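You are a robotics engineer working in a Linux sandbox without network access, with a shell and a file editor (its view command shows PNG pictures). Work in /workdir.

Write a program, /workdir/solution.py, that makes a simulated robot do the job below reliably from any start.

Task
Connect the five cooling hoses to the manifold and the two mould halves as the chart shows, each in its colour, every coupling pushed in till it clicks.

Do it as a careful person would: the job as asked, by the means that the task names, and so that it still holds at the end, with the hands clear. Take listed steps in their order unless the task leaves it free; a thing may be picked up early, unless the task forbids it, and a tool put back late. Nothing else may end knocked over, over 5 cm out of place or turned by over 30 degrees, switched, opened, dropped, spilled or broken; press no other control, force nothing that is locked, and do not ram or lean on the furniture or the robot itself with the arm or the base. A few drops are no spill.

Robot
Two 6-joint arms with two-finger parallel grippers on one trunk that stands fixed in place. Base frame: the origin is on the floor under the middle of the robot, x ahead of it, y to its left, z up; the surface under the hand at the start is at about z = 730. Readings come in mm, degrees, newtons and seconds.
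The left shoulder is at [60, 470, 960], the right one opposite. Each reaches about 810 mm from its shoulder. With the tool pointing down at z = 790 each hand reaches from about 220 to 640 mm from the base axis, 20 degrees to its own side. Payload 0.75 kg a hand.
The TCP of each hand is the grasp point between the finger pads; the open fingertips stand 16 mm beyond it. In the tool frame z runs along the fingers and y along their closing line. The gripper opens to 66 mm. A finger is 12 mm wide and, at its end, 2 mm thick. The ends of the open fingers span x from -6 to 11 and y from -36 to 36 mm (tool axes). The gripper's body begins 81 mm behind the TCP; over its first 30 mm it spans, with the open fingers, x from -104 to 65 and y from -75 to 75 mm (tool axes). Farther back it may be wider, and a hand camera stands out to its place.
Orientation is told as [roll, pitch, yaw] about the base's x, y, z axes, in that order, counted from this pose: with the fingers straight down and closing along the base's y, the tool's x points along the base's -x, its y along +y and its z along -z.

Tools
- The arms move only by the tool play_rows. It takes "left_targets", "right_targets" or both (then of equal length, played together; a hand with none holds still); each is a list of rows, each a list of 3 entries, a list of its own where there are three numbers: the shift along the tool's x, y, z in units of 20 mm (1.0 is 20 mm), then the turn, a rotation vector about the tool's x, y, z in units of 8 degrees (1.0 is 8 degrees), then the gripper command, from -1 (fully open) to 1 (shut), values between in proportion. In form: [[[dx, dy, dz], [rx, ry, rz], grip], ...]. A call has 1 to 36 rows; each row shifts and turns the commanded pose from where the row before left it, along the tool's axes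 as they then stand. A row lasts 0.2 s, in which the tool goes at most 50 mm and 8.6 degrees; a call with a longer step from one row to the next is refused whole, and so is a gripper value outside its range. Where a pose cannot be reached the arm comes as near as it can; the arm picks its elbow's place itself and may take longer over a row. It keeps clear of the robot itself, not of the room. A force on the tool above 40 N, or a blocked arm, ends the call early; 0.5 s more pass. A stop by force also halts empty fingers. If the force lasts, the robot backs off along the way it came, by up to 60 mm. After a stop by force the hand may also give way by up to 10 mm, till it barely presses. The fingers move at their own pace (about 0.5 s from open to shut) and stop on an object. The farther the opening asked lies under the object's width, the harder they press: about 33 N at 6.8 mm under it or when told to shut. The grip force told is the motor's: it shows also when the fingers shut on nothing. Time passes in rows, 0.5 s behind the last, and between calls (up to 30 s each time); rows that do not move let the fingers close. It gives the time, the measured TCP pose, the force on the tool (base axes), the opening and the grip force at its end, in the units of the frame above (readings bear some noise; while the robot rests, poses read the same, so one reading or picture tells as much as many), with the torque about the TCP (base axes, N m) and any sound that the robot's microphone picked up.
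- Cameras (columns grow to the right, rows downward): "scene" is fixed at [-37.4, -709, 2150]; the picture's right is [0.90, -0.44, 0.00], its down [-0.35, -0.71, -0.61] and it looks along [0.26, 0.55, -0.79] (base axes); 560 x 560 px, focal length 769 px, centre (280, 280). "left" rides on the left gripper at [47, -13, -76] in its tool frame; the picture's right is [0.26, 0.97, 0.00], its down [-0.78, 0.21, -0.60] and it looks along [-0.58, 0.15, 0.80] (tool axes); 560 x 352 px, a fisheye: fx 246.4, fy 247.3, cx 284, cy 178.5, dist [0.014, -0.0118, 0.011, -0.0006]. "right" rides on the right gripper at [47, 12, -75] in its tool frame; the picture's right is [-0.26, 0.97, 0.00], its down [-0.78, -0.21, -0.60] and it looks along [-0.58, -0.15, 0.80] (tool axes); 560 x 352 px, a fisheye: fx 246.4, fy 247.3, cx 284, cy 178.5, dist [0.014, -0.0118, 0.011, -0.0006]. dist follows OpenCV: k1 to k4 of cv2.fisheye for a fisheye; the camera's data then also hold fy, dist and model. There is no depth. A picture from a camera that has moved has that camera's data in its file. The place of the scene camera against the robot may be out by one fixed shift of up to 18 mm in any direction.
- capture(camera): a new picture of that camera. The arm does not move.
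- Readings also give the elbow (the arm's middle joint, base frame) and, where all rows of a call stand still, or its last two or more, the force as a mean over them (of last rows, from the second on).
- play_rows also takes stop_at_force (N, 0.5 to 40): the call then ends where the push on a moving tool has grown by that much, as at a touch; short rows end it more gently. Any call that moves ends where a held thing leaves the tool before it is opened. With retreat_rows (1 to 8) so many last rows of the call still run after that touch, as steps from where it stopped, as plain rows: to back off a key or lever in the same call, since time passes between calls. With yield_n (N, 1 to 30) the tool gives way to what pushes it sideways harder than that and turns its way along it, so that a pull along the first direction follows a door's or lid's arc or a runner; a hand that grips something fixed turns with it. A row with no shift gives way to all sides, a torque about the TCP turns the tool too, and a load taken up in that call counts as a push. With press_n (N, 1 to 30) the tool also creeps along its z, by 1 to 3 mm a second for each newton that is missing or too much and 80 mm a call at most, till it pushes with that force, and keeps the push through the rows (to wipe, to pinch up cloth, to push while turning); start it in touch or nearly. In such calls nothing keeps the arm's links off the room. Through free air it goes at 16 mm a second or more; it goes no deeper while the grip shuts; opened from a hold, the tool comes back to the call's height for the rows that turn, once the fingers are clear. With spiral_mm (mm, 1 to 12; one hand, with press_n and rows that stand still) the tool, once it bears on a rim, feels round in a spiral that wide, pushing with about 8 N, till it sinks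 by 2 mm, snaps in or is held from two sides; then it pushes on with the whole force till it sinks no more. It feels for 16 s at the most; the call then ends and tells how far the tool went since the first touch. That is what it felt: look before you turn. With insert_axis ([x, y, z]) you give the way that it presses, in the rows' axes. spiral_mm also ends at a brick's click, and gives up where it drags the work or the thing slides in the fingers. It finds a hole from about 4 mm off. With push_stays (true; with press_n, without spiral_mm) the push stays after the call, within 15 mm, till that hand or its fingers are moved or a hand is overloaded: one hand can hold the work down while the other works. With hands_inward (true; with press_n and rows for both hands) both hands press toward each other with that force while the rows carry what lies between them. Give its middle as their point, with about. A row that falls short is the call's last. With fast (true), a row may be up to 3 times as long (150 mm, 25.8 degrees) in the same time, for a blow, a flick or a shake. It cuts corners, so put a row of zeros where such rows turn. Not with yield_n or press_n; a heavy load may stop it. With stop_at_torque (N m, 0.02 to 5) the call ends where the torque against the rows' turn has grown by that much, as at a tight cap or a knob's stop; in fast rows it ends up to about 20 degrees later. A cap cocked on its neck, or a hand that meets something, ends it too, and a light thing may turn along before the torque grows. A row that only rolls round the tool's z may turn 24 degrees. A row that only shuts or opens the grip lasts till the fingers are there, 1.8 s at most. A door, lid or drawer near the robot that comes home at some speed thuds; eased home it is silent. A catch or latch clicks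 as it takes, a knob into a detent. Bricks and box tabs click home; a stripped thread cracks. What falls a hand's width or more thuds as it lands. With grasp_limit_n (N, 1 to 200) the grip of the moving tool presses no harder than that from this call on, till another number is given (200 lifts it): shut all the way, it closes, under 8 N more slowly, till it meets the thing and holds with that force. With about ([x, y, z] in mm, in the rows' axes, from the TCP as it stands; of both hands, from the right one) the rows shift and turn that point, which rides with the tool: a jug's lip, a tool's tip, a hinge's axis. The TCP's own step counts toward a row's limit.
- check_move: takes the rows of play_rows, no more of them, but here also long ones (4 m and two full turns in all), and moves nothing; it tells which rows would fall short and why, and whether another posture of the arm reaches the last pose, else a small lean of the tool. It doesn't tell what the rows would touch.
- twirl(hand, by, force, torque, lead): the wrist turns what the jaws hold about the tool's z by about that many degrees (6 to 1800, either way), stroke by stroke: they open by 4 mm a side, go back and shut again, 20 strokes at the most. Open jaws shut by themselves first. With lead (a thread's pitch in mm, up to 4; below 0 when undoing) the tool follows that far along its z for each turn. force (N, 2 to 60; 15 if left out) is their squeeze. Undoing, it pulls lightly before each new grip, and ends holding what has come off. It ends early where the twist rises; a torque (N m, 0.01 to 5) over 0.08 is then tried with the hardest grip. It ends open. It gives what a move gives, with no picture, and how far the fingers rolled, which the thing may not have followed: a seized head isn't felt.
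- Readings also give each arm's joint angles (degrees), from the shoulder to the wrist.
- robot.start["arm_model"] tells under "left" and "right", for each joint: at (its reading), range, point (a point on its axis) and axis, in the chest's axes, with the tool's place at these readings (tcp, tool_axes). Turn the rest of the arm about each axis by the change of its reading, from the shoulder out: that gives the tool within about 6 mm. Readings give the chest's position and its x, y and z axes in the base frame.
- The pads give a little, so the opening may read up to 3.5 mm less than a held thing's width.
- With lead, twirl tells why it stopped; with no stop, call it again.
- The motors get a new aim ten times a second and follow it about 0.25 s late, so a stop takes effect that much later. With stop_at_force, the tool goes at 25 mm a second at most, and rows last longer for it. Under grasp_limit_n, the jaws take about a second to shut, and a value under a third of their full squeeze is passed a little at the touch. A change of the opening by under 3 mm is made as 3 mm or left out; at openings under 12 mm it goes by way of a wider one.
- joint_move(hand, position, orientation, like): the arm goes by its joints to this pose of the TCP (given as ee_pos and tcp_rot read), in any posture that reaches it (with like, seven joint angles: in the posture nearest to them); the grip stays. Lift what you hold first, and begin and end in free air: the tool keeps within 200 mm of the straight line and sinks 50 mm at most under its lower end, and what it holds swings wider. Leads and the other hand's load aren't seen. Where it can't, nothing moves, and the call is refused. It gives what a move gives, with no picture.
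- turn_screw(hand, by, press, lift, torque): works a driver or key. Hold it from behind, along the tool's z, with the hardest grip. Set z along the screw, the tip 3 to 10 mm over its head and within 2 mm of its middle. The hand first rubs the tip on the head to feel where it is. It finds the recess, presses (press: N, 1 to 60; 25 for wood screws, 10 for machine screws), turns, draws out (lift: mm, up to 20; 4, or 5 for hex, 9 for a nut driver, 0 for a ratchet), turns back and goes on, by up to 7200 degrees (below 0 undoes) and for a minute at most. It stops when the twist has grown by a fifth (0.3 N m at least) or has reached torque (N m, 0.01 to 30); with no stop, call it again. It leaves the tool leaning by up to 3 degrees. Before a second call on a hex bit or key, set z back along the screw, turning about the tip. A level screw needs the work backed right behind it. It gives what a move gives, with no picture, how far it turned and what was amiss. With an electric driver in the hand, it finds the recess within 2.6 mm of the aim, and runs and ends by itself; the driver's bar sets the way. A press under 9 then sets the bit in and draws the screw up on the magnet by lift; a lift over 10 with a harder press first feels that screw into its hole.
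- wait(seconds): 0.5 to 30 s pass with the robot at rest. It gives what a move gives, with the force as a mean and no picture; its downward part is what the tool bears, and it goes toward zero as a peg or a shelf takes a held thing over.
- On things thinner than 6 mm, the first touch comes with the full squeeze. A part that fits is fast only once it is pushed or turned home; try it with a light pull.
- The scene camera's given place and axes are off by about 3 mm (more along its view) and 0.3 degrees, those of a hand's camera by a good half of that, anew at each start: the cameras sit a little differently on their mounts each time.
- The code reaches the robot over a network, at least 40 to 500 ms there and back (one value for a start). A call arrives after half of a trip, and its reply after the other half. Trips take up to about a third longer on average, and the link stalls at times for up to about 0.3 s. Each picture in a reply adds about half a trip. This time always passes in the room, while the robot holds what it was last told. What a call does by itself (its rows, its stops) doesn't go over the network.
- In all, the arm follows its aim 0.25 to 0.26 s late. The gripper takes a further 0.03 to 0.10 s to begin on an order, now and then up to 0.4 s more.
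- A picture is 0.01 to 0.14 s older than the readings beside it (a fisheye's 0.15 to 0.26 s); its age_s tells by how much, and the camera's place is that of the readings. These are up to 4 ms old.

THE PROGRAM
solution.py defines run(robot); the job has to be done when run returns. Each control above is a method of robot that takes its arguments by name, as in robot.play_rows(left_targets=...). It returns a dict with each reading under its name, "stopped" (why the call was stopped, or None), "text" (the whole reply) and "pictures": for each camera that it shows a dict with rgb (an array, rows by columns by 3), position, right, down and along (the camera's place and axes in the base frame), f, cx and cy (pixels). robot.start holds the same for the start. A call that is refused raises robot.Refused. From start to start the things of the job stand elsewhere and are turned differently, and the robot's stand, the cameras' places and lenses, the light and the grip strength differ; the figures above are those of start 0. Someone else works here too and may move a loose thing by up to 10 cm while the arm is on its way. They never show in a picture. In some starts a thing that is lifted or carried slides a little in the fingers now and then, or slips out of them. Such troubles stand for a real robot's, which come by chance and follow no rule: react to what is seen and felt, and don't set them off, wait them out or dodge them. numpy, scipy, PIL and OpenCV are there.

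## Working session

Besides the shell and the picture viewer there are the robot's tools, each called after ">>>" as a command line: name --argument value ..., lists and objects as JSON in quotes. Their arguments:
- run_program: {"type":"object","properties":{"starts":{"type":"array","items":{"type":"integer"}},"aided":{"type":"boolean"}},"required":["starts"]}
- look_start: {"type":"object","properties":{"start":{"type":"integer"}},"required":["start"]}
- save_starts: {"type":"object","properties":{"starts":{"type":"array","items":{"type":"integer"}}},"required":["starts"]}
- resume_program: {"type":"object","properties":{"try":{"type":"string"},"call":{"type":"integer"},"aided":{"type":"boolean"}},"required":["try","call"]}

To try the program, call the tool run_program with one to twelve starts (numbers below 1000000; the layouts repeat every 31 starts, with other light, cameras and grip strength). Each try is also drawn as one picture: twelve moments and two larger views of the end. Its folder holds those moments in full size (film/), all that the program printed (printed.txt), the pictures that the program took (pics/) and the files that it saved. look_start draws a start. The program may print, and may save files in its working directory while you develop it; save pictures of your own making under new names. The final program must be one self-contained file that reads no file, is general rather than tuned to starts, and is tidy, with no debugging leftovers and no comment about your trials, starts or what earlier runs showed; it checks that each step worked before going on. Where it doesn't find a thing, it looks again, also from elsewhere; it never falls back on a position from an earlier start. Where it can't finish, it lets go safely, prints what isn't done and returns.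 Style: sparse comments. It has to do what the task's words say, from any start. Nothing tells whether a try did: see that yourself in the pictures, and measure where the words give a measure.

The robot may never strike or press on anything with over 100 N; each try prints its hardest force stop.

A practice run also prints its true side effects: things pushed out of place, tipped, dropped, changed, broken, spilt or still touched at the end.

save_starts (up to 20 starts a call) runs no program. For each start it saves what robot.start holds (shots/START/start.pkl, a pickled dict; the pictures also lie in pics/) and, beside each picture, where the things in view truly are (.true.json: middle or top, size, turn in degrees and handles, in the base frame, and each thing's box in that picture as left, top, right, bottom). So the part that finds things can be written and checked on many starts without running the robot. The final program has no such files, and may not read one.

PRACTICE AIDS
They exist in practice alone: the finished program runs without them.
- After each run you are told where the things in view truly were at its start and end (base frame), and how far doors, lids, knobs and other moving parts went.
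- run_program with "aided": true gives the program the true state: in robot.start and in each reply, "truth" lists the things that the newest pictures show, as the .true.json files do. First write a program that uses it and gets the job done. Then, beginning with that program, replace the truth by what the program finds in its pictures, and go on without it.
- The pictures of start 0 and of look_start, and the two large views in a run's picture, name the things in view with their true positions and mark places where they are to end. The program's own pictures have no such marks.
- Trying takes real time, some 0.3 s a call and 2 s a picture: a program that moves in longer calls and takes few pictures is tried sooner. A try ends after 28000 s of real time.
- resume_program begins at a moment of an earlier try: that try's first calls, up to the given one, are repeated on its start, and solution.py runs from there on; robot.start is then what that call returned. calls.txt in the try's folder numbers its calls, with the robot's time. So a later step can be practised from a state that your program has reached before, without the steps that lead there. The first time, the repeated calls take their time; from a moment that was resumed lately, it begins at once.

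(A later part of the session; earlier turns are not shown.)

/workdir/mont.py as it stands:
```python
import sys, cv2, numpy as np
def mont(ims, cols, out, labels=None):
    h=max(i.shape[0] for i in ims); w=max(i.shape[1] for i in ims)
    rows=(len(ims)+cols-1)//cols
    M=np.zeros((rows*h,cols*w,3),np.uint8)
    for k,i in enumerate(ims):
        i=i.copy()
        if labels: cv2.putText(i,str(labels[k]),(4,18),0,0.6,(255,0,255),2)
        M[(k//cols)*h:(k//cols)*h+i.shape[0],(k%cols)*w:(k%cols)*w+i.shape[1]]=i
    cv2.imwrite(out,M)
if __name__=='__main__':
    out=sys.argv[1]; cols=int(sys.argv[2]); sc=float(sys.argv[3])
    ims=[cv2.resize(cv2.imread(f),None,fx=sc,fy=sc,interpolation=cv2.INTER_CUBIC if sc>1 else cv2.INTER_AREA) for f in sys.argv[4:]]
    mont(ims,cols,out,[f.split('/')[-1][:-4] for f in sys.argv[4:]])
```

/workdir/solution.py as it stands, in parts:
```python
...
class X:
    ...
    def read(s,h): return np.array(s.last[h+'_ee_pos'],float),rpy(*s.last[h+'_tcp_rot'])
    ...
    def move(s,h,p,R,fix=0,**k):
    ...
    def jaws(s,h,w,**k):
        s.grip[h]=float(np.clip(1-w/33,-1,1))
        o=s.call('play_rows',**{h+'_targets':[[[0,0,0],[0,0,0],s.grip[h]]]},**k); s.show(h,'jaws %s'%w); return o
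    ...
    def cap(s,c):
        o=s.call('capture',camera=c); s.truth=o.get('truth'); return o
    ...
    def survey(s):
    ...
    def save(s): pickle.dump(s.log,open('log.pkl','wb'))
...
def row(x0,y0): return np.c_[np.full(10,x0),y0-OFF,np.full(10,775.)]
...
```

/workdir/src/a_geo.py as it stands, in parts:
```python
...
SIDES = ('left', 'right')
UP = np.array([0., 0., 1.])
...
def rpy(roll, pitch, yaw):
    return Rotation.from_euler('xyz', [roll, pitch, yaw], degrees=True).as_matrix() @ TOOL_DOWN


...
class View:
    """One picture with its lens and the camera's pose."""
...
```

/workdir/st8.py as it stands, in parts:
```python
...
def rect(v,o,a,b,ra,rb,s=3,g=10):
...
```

View /workdir/v/a.png

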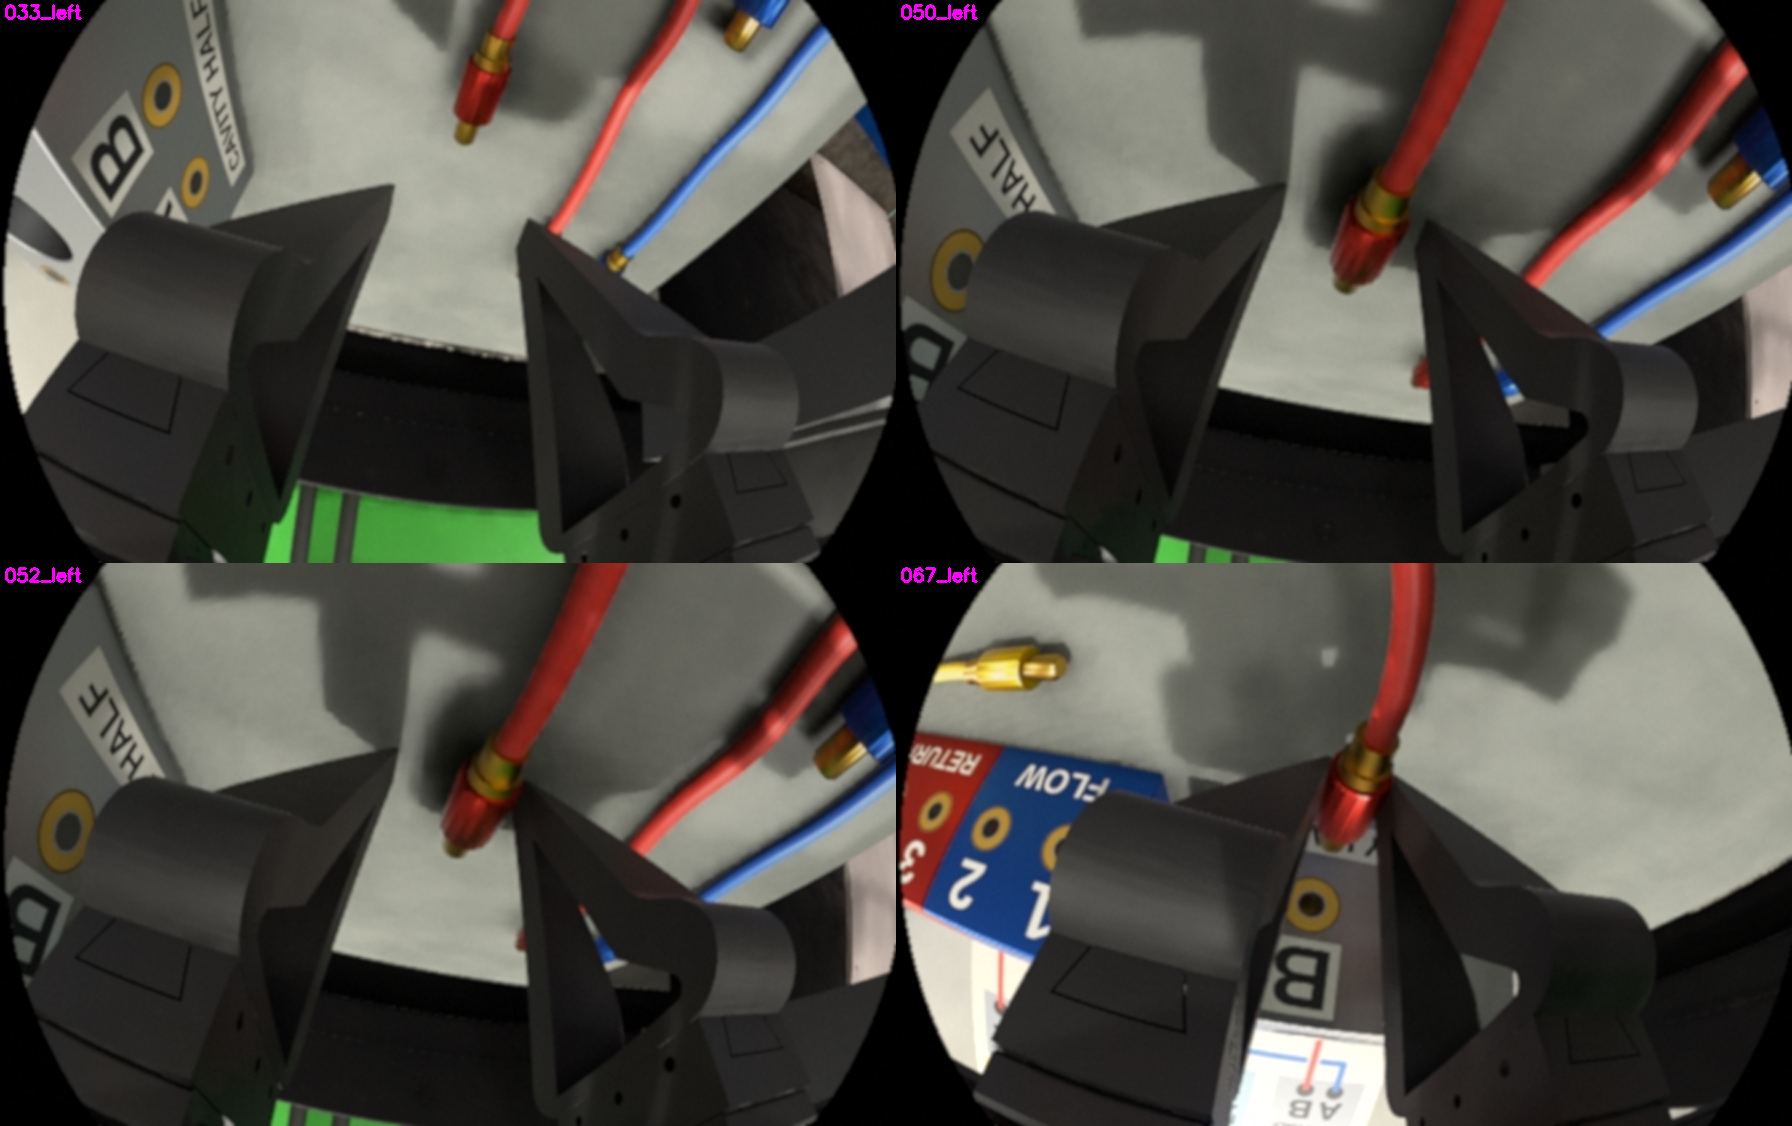

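```bash
cd /workdir; cat > src/e6.py <<'E'
def run(robot):
    x=X(robot,row(509,424)); h='left'
    try:
        x.survey()
        x.move('right',[250,-450,1050],rpy(0,0,0))
        P=[290,560,930]
        for w in (66,24):
            x.jaws(h,w)
            for yaw in (-48,42,132):
                x.move(h,P,rpy(0,0,yaw),hold=3); x.cap('scene')
            x.move(h,P,rpy(0,0,42))
        x.jaws(h,66)
        for p,a in (([300,450,950],(0,15,0)),([380,430,900],(0,5,0)),([500,400,950],(0,0,0)),([480,200,950],(0,-5,0)),([250,300,950],(0,25,0))):
            x.move(h,p,rpy(*a),hold=3); x.cap(h)
        x.move(h,[250,480,1080],rpy(0,0,0)); h='right'
        for p,a in (([300,-100,950],(0,15,0)),([420,-100,900],(0,-5,0)),([480,-50,950],(0,-5,0)),([300,-300,950],(0,10,0))):
            x.move(h,p,rpy(*a),hold=3); x.cap(h)
    finally: x.save()
E
cat src/a_geo.py src/x_old.py src/e6.py > solution.py
```

```text
(no output)
```

>>> run_program --starts '[1]' --aided true

```text
start 1: the program ran to its end; ended at 116 s after 60 calls; force stops 0; side effects: none; picture: runs/010_start1/film.png
truly, at the start (base frame, mm): blue hose middle [290.0, 245.0, 734.0]; blue hose coupling middle [299.0, 479.0, 738.0], turned 178.0 degrees; blue hose coupling middle [284.0, 11.0, 738.0], turned -2.0 degrees; blue hose middle [341.0, 71.0, 734.0]; blue hose coupling middle [330.0, 305.0, 738.0], turned -177.0 degrees; blue hose coupling middle [355.0, -162.0, 738.0], turned 3.0 degrees; red hose middle [350.0, 243.0, 735.0]; red hose coupling middle [344.0, 477.0, 738.0], turned -178.0 degrees; red hose coupling middle [358.0, 9.0, 738.0], turned 2.0 degrees; red hose middle [398.0, 151.0, 735.0]; red hose coupling middle [403.0, 385.0, 738.0], turned 179.0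 degrees; red hose coupling middle [395.0, -83.0, 738.0], turned -1.0 degrees; yellow hose middle [462.0, 104.0, 735.0]; yellow hose coupling middle [450.0, 253.0, 738.0], turned 5.0 degrees; yellow hose coupling middle [475.0, -44.0, 738.0], turned -174.0 degrees; green riser block middle [320.0, -295.0, 755.0], turned -90.0 degrees
truly, at the end (base frame, mm): blue hose middle [290.0, 245.0, 734.0]; blue hose coupling middle [299.0, 479.0, 738.0], turned 178.0 degrees; blue hose coupling middle [284.0, 11.0, 738.0], turned -2.0 degrees; blue hose middle [341.0, 71.0, 734.0]; blue hose coupling middle [330.0, 305.0, 738.0], turned -177.0 degrees; blue hose coupling middle [355.0, -162.0, 738.0], turned 3.0 degrees; red hose middle [350.0, 243.0, 735.0]; red hose coupling middle [344.0, 477.0, 738.0], turned -178.0 degrees; red hose coupling middle [358.0, 9.0, 738.0], turned 2.0 degrees; red hose middle [398.0, 151.0, 735.0]; red hose coupling middle [403.0, 385.0, 738.0], turned 179.0 degrees; red hose coupling middle [395.0, -83.0, 738.0], turned -1.0 degrees; yellow hose middle [462.0, 104.0, 735.0]; yellow hose coupling middle [450.0, 253.0, 738.0], turned 5.0 degrees; yellow hose coupling middle [475.0, -44.0, 738.0], turned -174.0 degrees; green riser block middle [320.0, -295.0, 755.0], turned -90.0 degrees
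```

```bash
cd /workdir; cat > st9.py <<'E'
import sys; sys.argv=['',"runs/010_start1"]
exec(open('st8.py').read().split("if __name__")[0])
print([v.name for v,_ in V])
V=[x for x in V if x[0].name=='scene']+[x for x in V if x[0].name!='scene']
ims=[]
for i in range(6):
    v,(p,R)=V[i]; side=i%3==1
    ims.append(rect(v,p,R[:,0] if side else R[:,1],R[:,2],(-120,120),(-200,30),s=3))
mont(ims,3,'v/a.png')
E
python3 st9.py
```

```text
['scene', 'scene', 'scene', 'scene', 'scene', 'scene', 'left', 'left', 'left', 'left', 'left', 'right', 'right', 'right', 'right']
```

View /workdir/v/a.png

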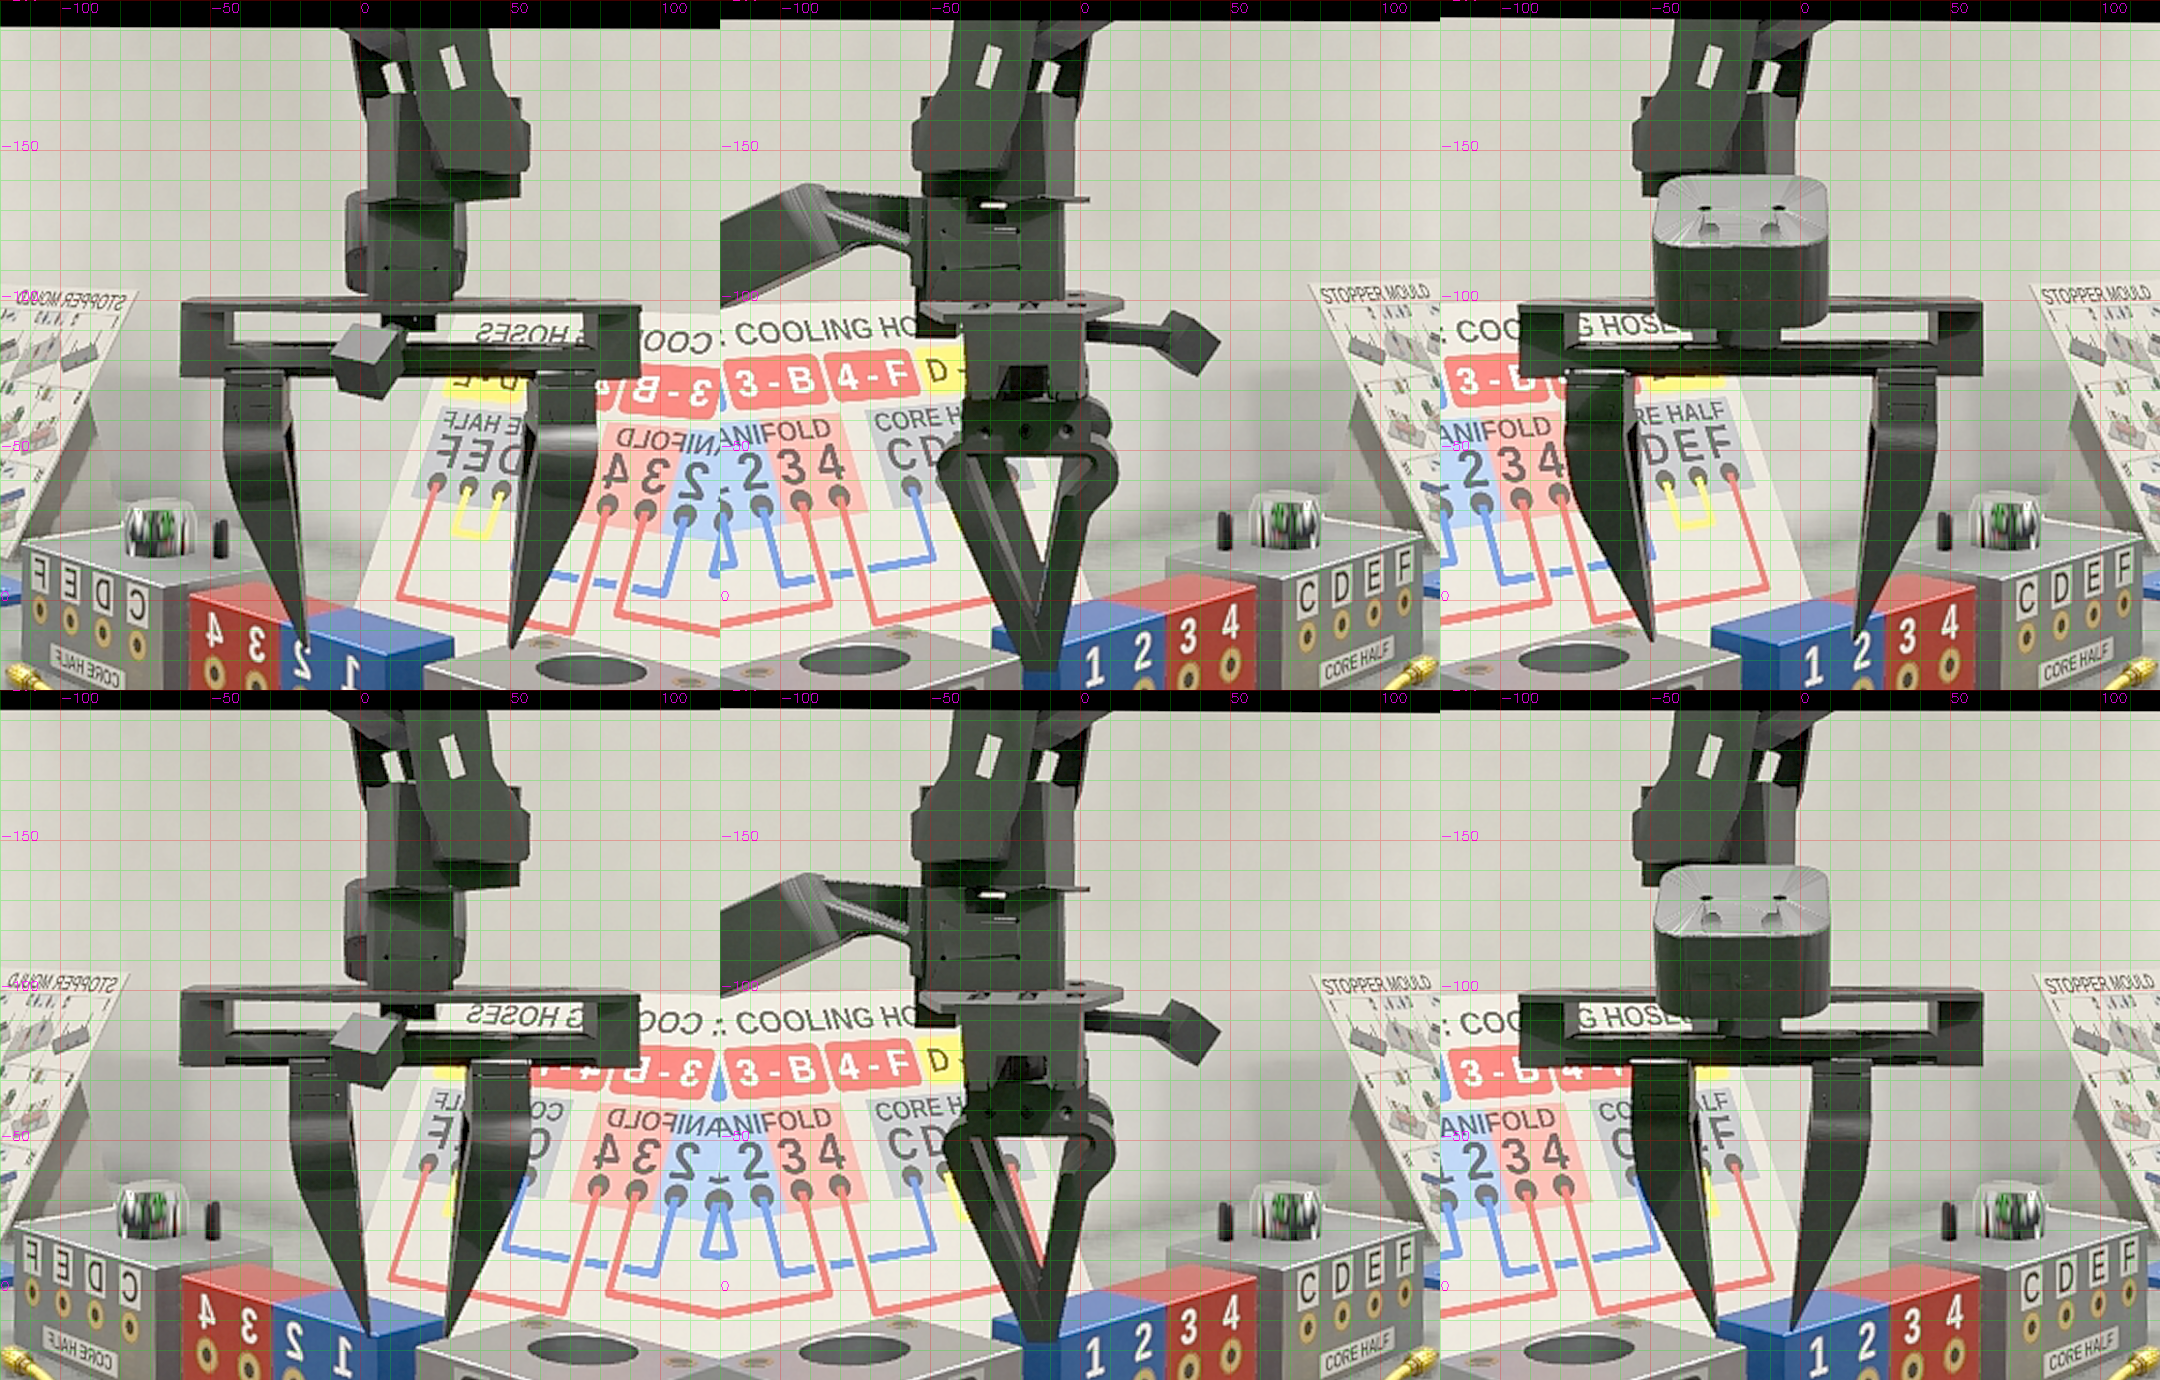

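```bash
cd /workdir; cat > st9.py <<'E'
import sys; sys.argv=['',"runs/010_start1"]
exec(open('st8.py').read().split("if __name__")[0])
X=np.array([1,0,0.]);Y=np.array([0,1,0.]);O=np.zeros(3)
sc=V[0][0]
V=[x[0] for x in V if x[0].name!='scene']
ims=[rect(V[i],UP*730,-Y,-X,(-650,-50) if i<5 else (-200,400),(-800,-100),s=1,g=50) for i in (0,4,2,5,8,7)]
mont(ims,3,'v/a.png')
ims=[rect(V[i],X*509+UP*730,-Y,-UP,r,(-130,20),s=3) for i,r in ((1,(-490,-170)),(6,(-180,140)))]+[rect(V[i],X*509+UP*811,-Y,-X,r,(-130,20),s=3) for i,r in ((2,(-490,-170)),(7,(-180,140)),(3,(-400,-80)))]
mont(ims,2,'v/b.png')
E
python3 st9.py
```

```text
(no output)
```

View /workdir/v/a.png

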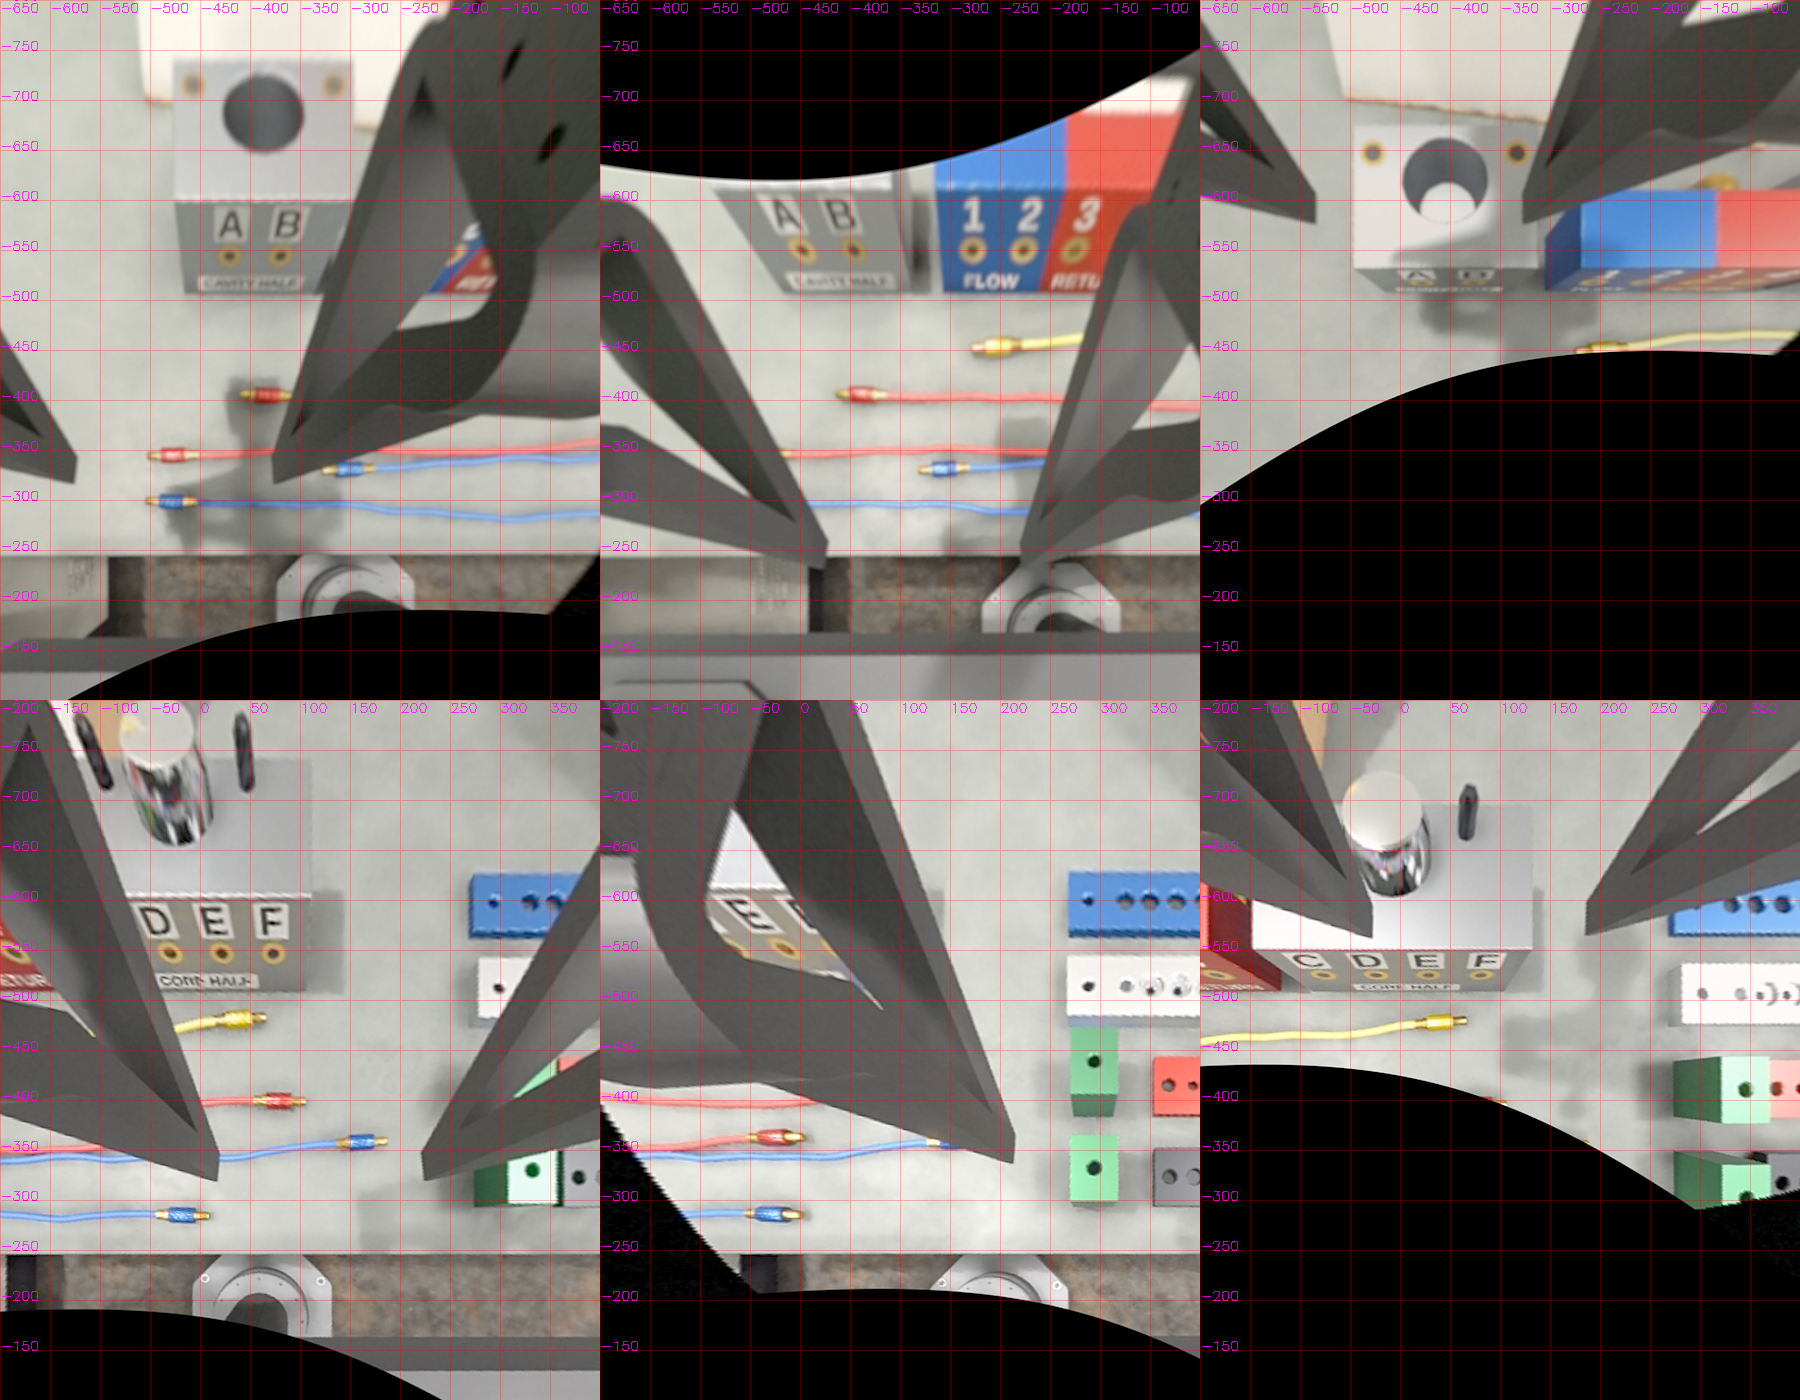

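View /workdir/v/b.png

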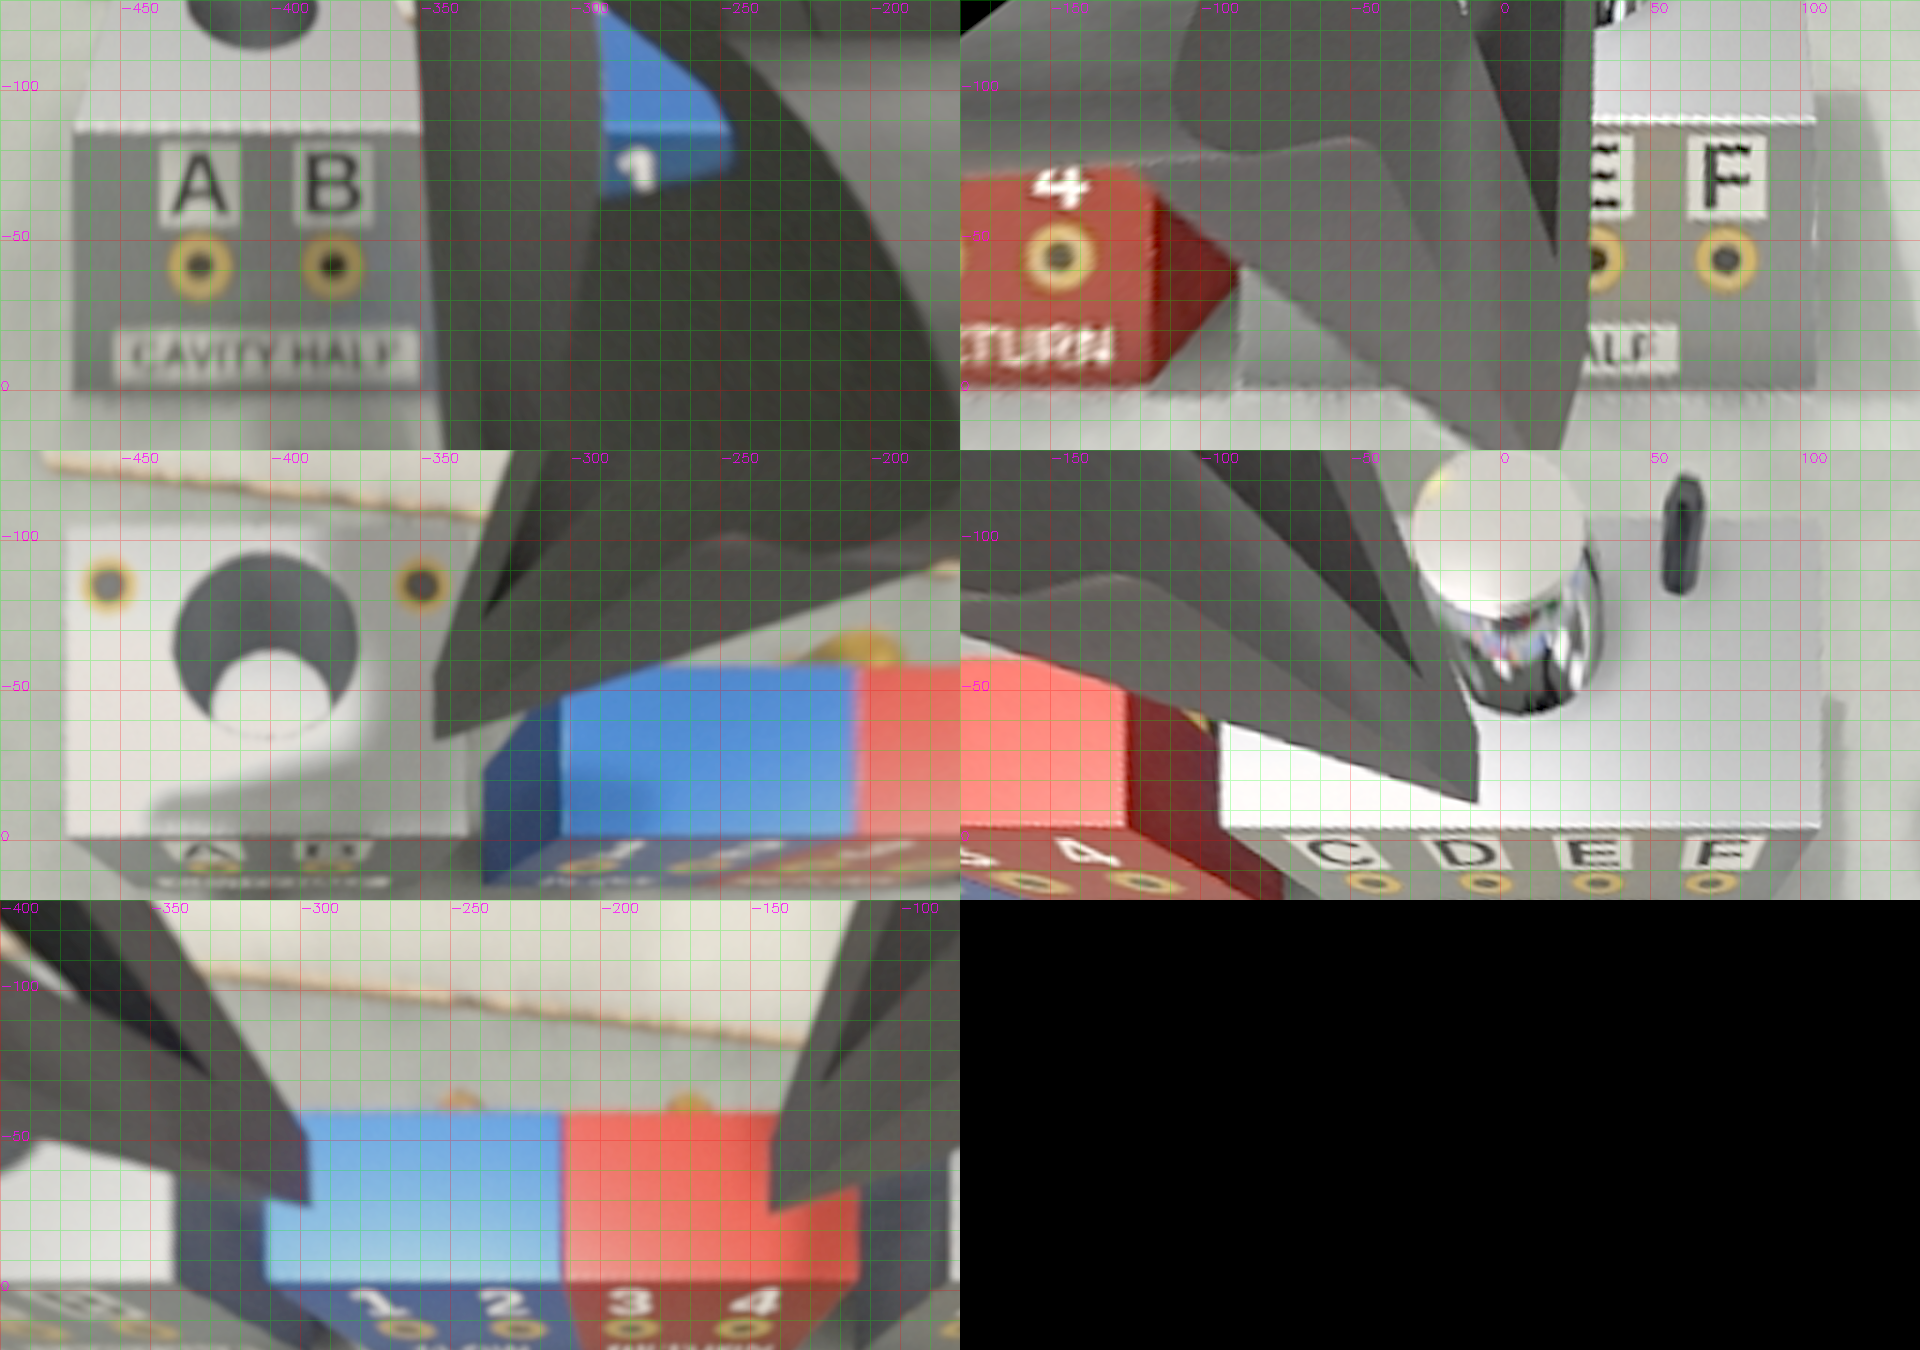

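```bash
cd /workdir; cat > st9.py <<'E'
import sys; sys.argv=['',"runs/010_start1"]
exec(open('st8.py').read().split("if __name__")[0])
X=np.array([1,0,0.]);Y=np.array([0,1,0.]);O=np.zeros(3)
H=[x[0] for x in V if x[0].name!='scene']
for i in (0,4,5,8): print(H[i].p)
ims=[]
for s in (3,7,4,10,2,0):
    d=pickle.load(open(f'shots/{s}/start.pkl','rb')); v=View('scene',d['pictures']['scene']); print(v.p)
    ims.append(rect(v,UP*835,-Y,-X,(-620,100),(-300,0),s=1,g=25))
mont(ims,2,'v/a.png')
# coupling crops
import json
ims=[];lab=[]
for s in range(40):
    d=pickle.load(open(f'shots/{s}/start.pkl','rb'))
    for h in SIDES:
        im=d['pictures'][h]['rgb']; ims.append(im[:130,60:500,::-1]); lab.append(str(s)+h[0])
mont(ims[:50],5,'v/b.png',lab)
E
python3 st9.py
```

```text
[ 273.5064714   438.06396036 1033.89430902]
[ 241.22618676  286.10286249 1036.3540698 ]
[ 273.62954448  -90.7361289  1037.3138668 ]
[ 266.17283407 -288.59833664 1032.08754141]
[ 106.4  128.6 1722.6]
[ 205.4   46.3 1767.7]
[ 138.8  257.6 1725. ]
[ 305.4 1036.7 1714.1]
[ 193.5   40.9 1742. ]
[ -37.4 -709.  2150. ]
```

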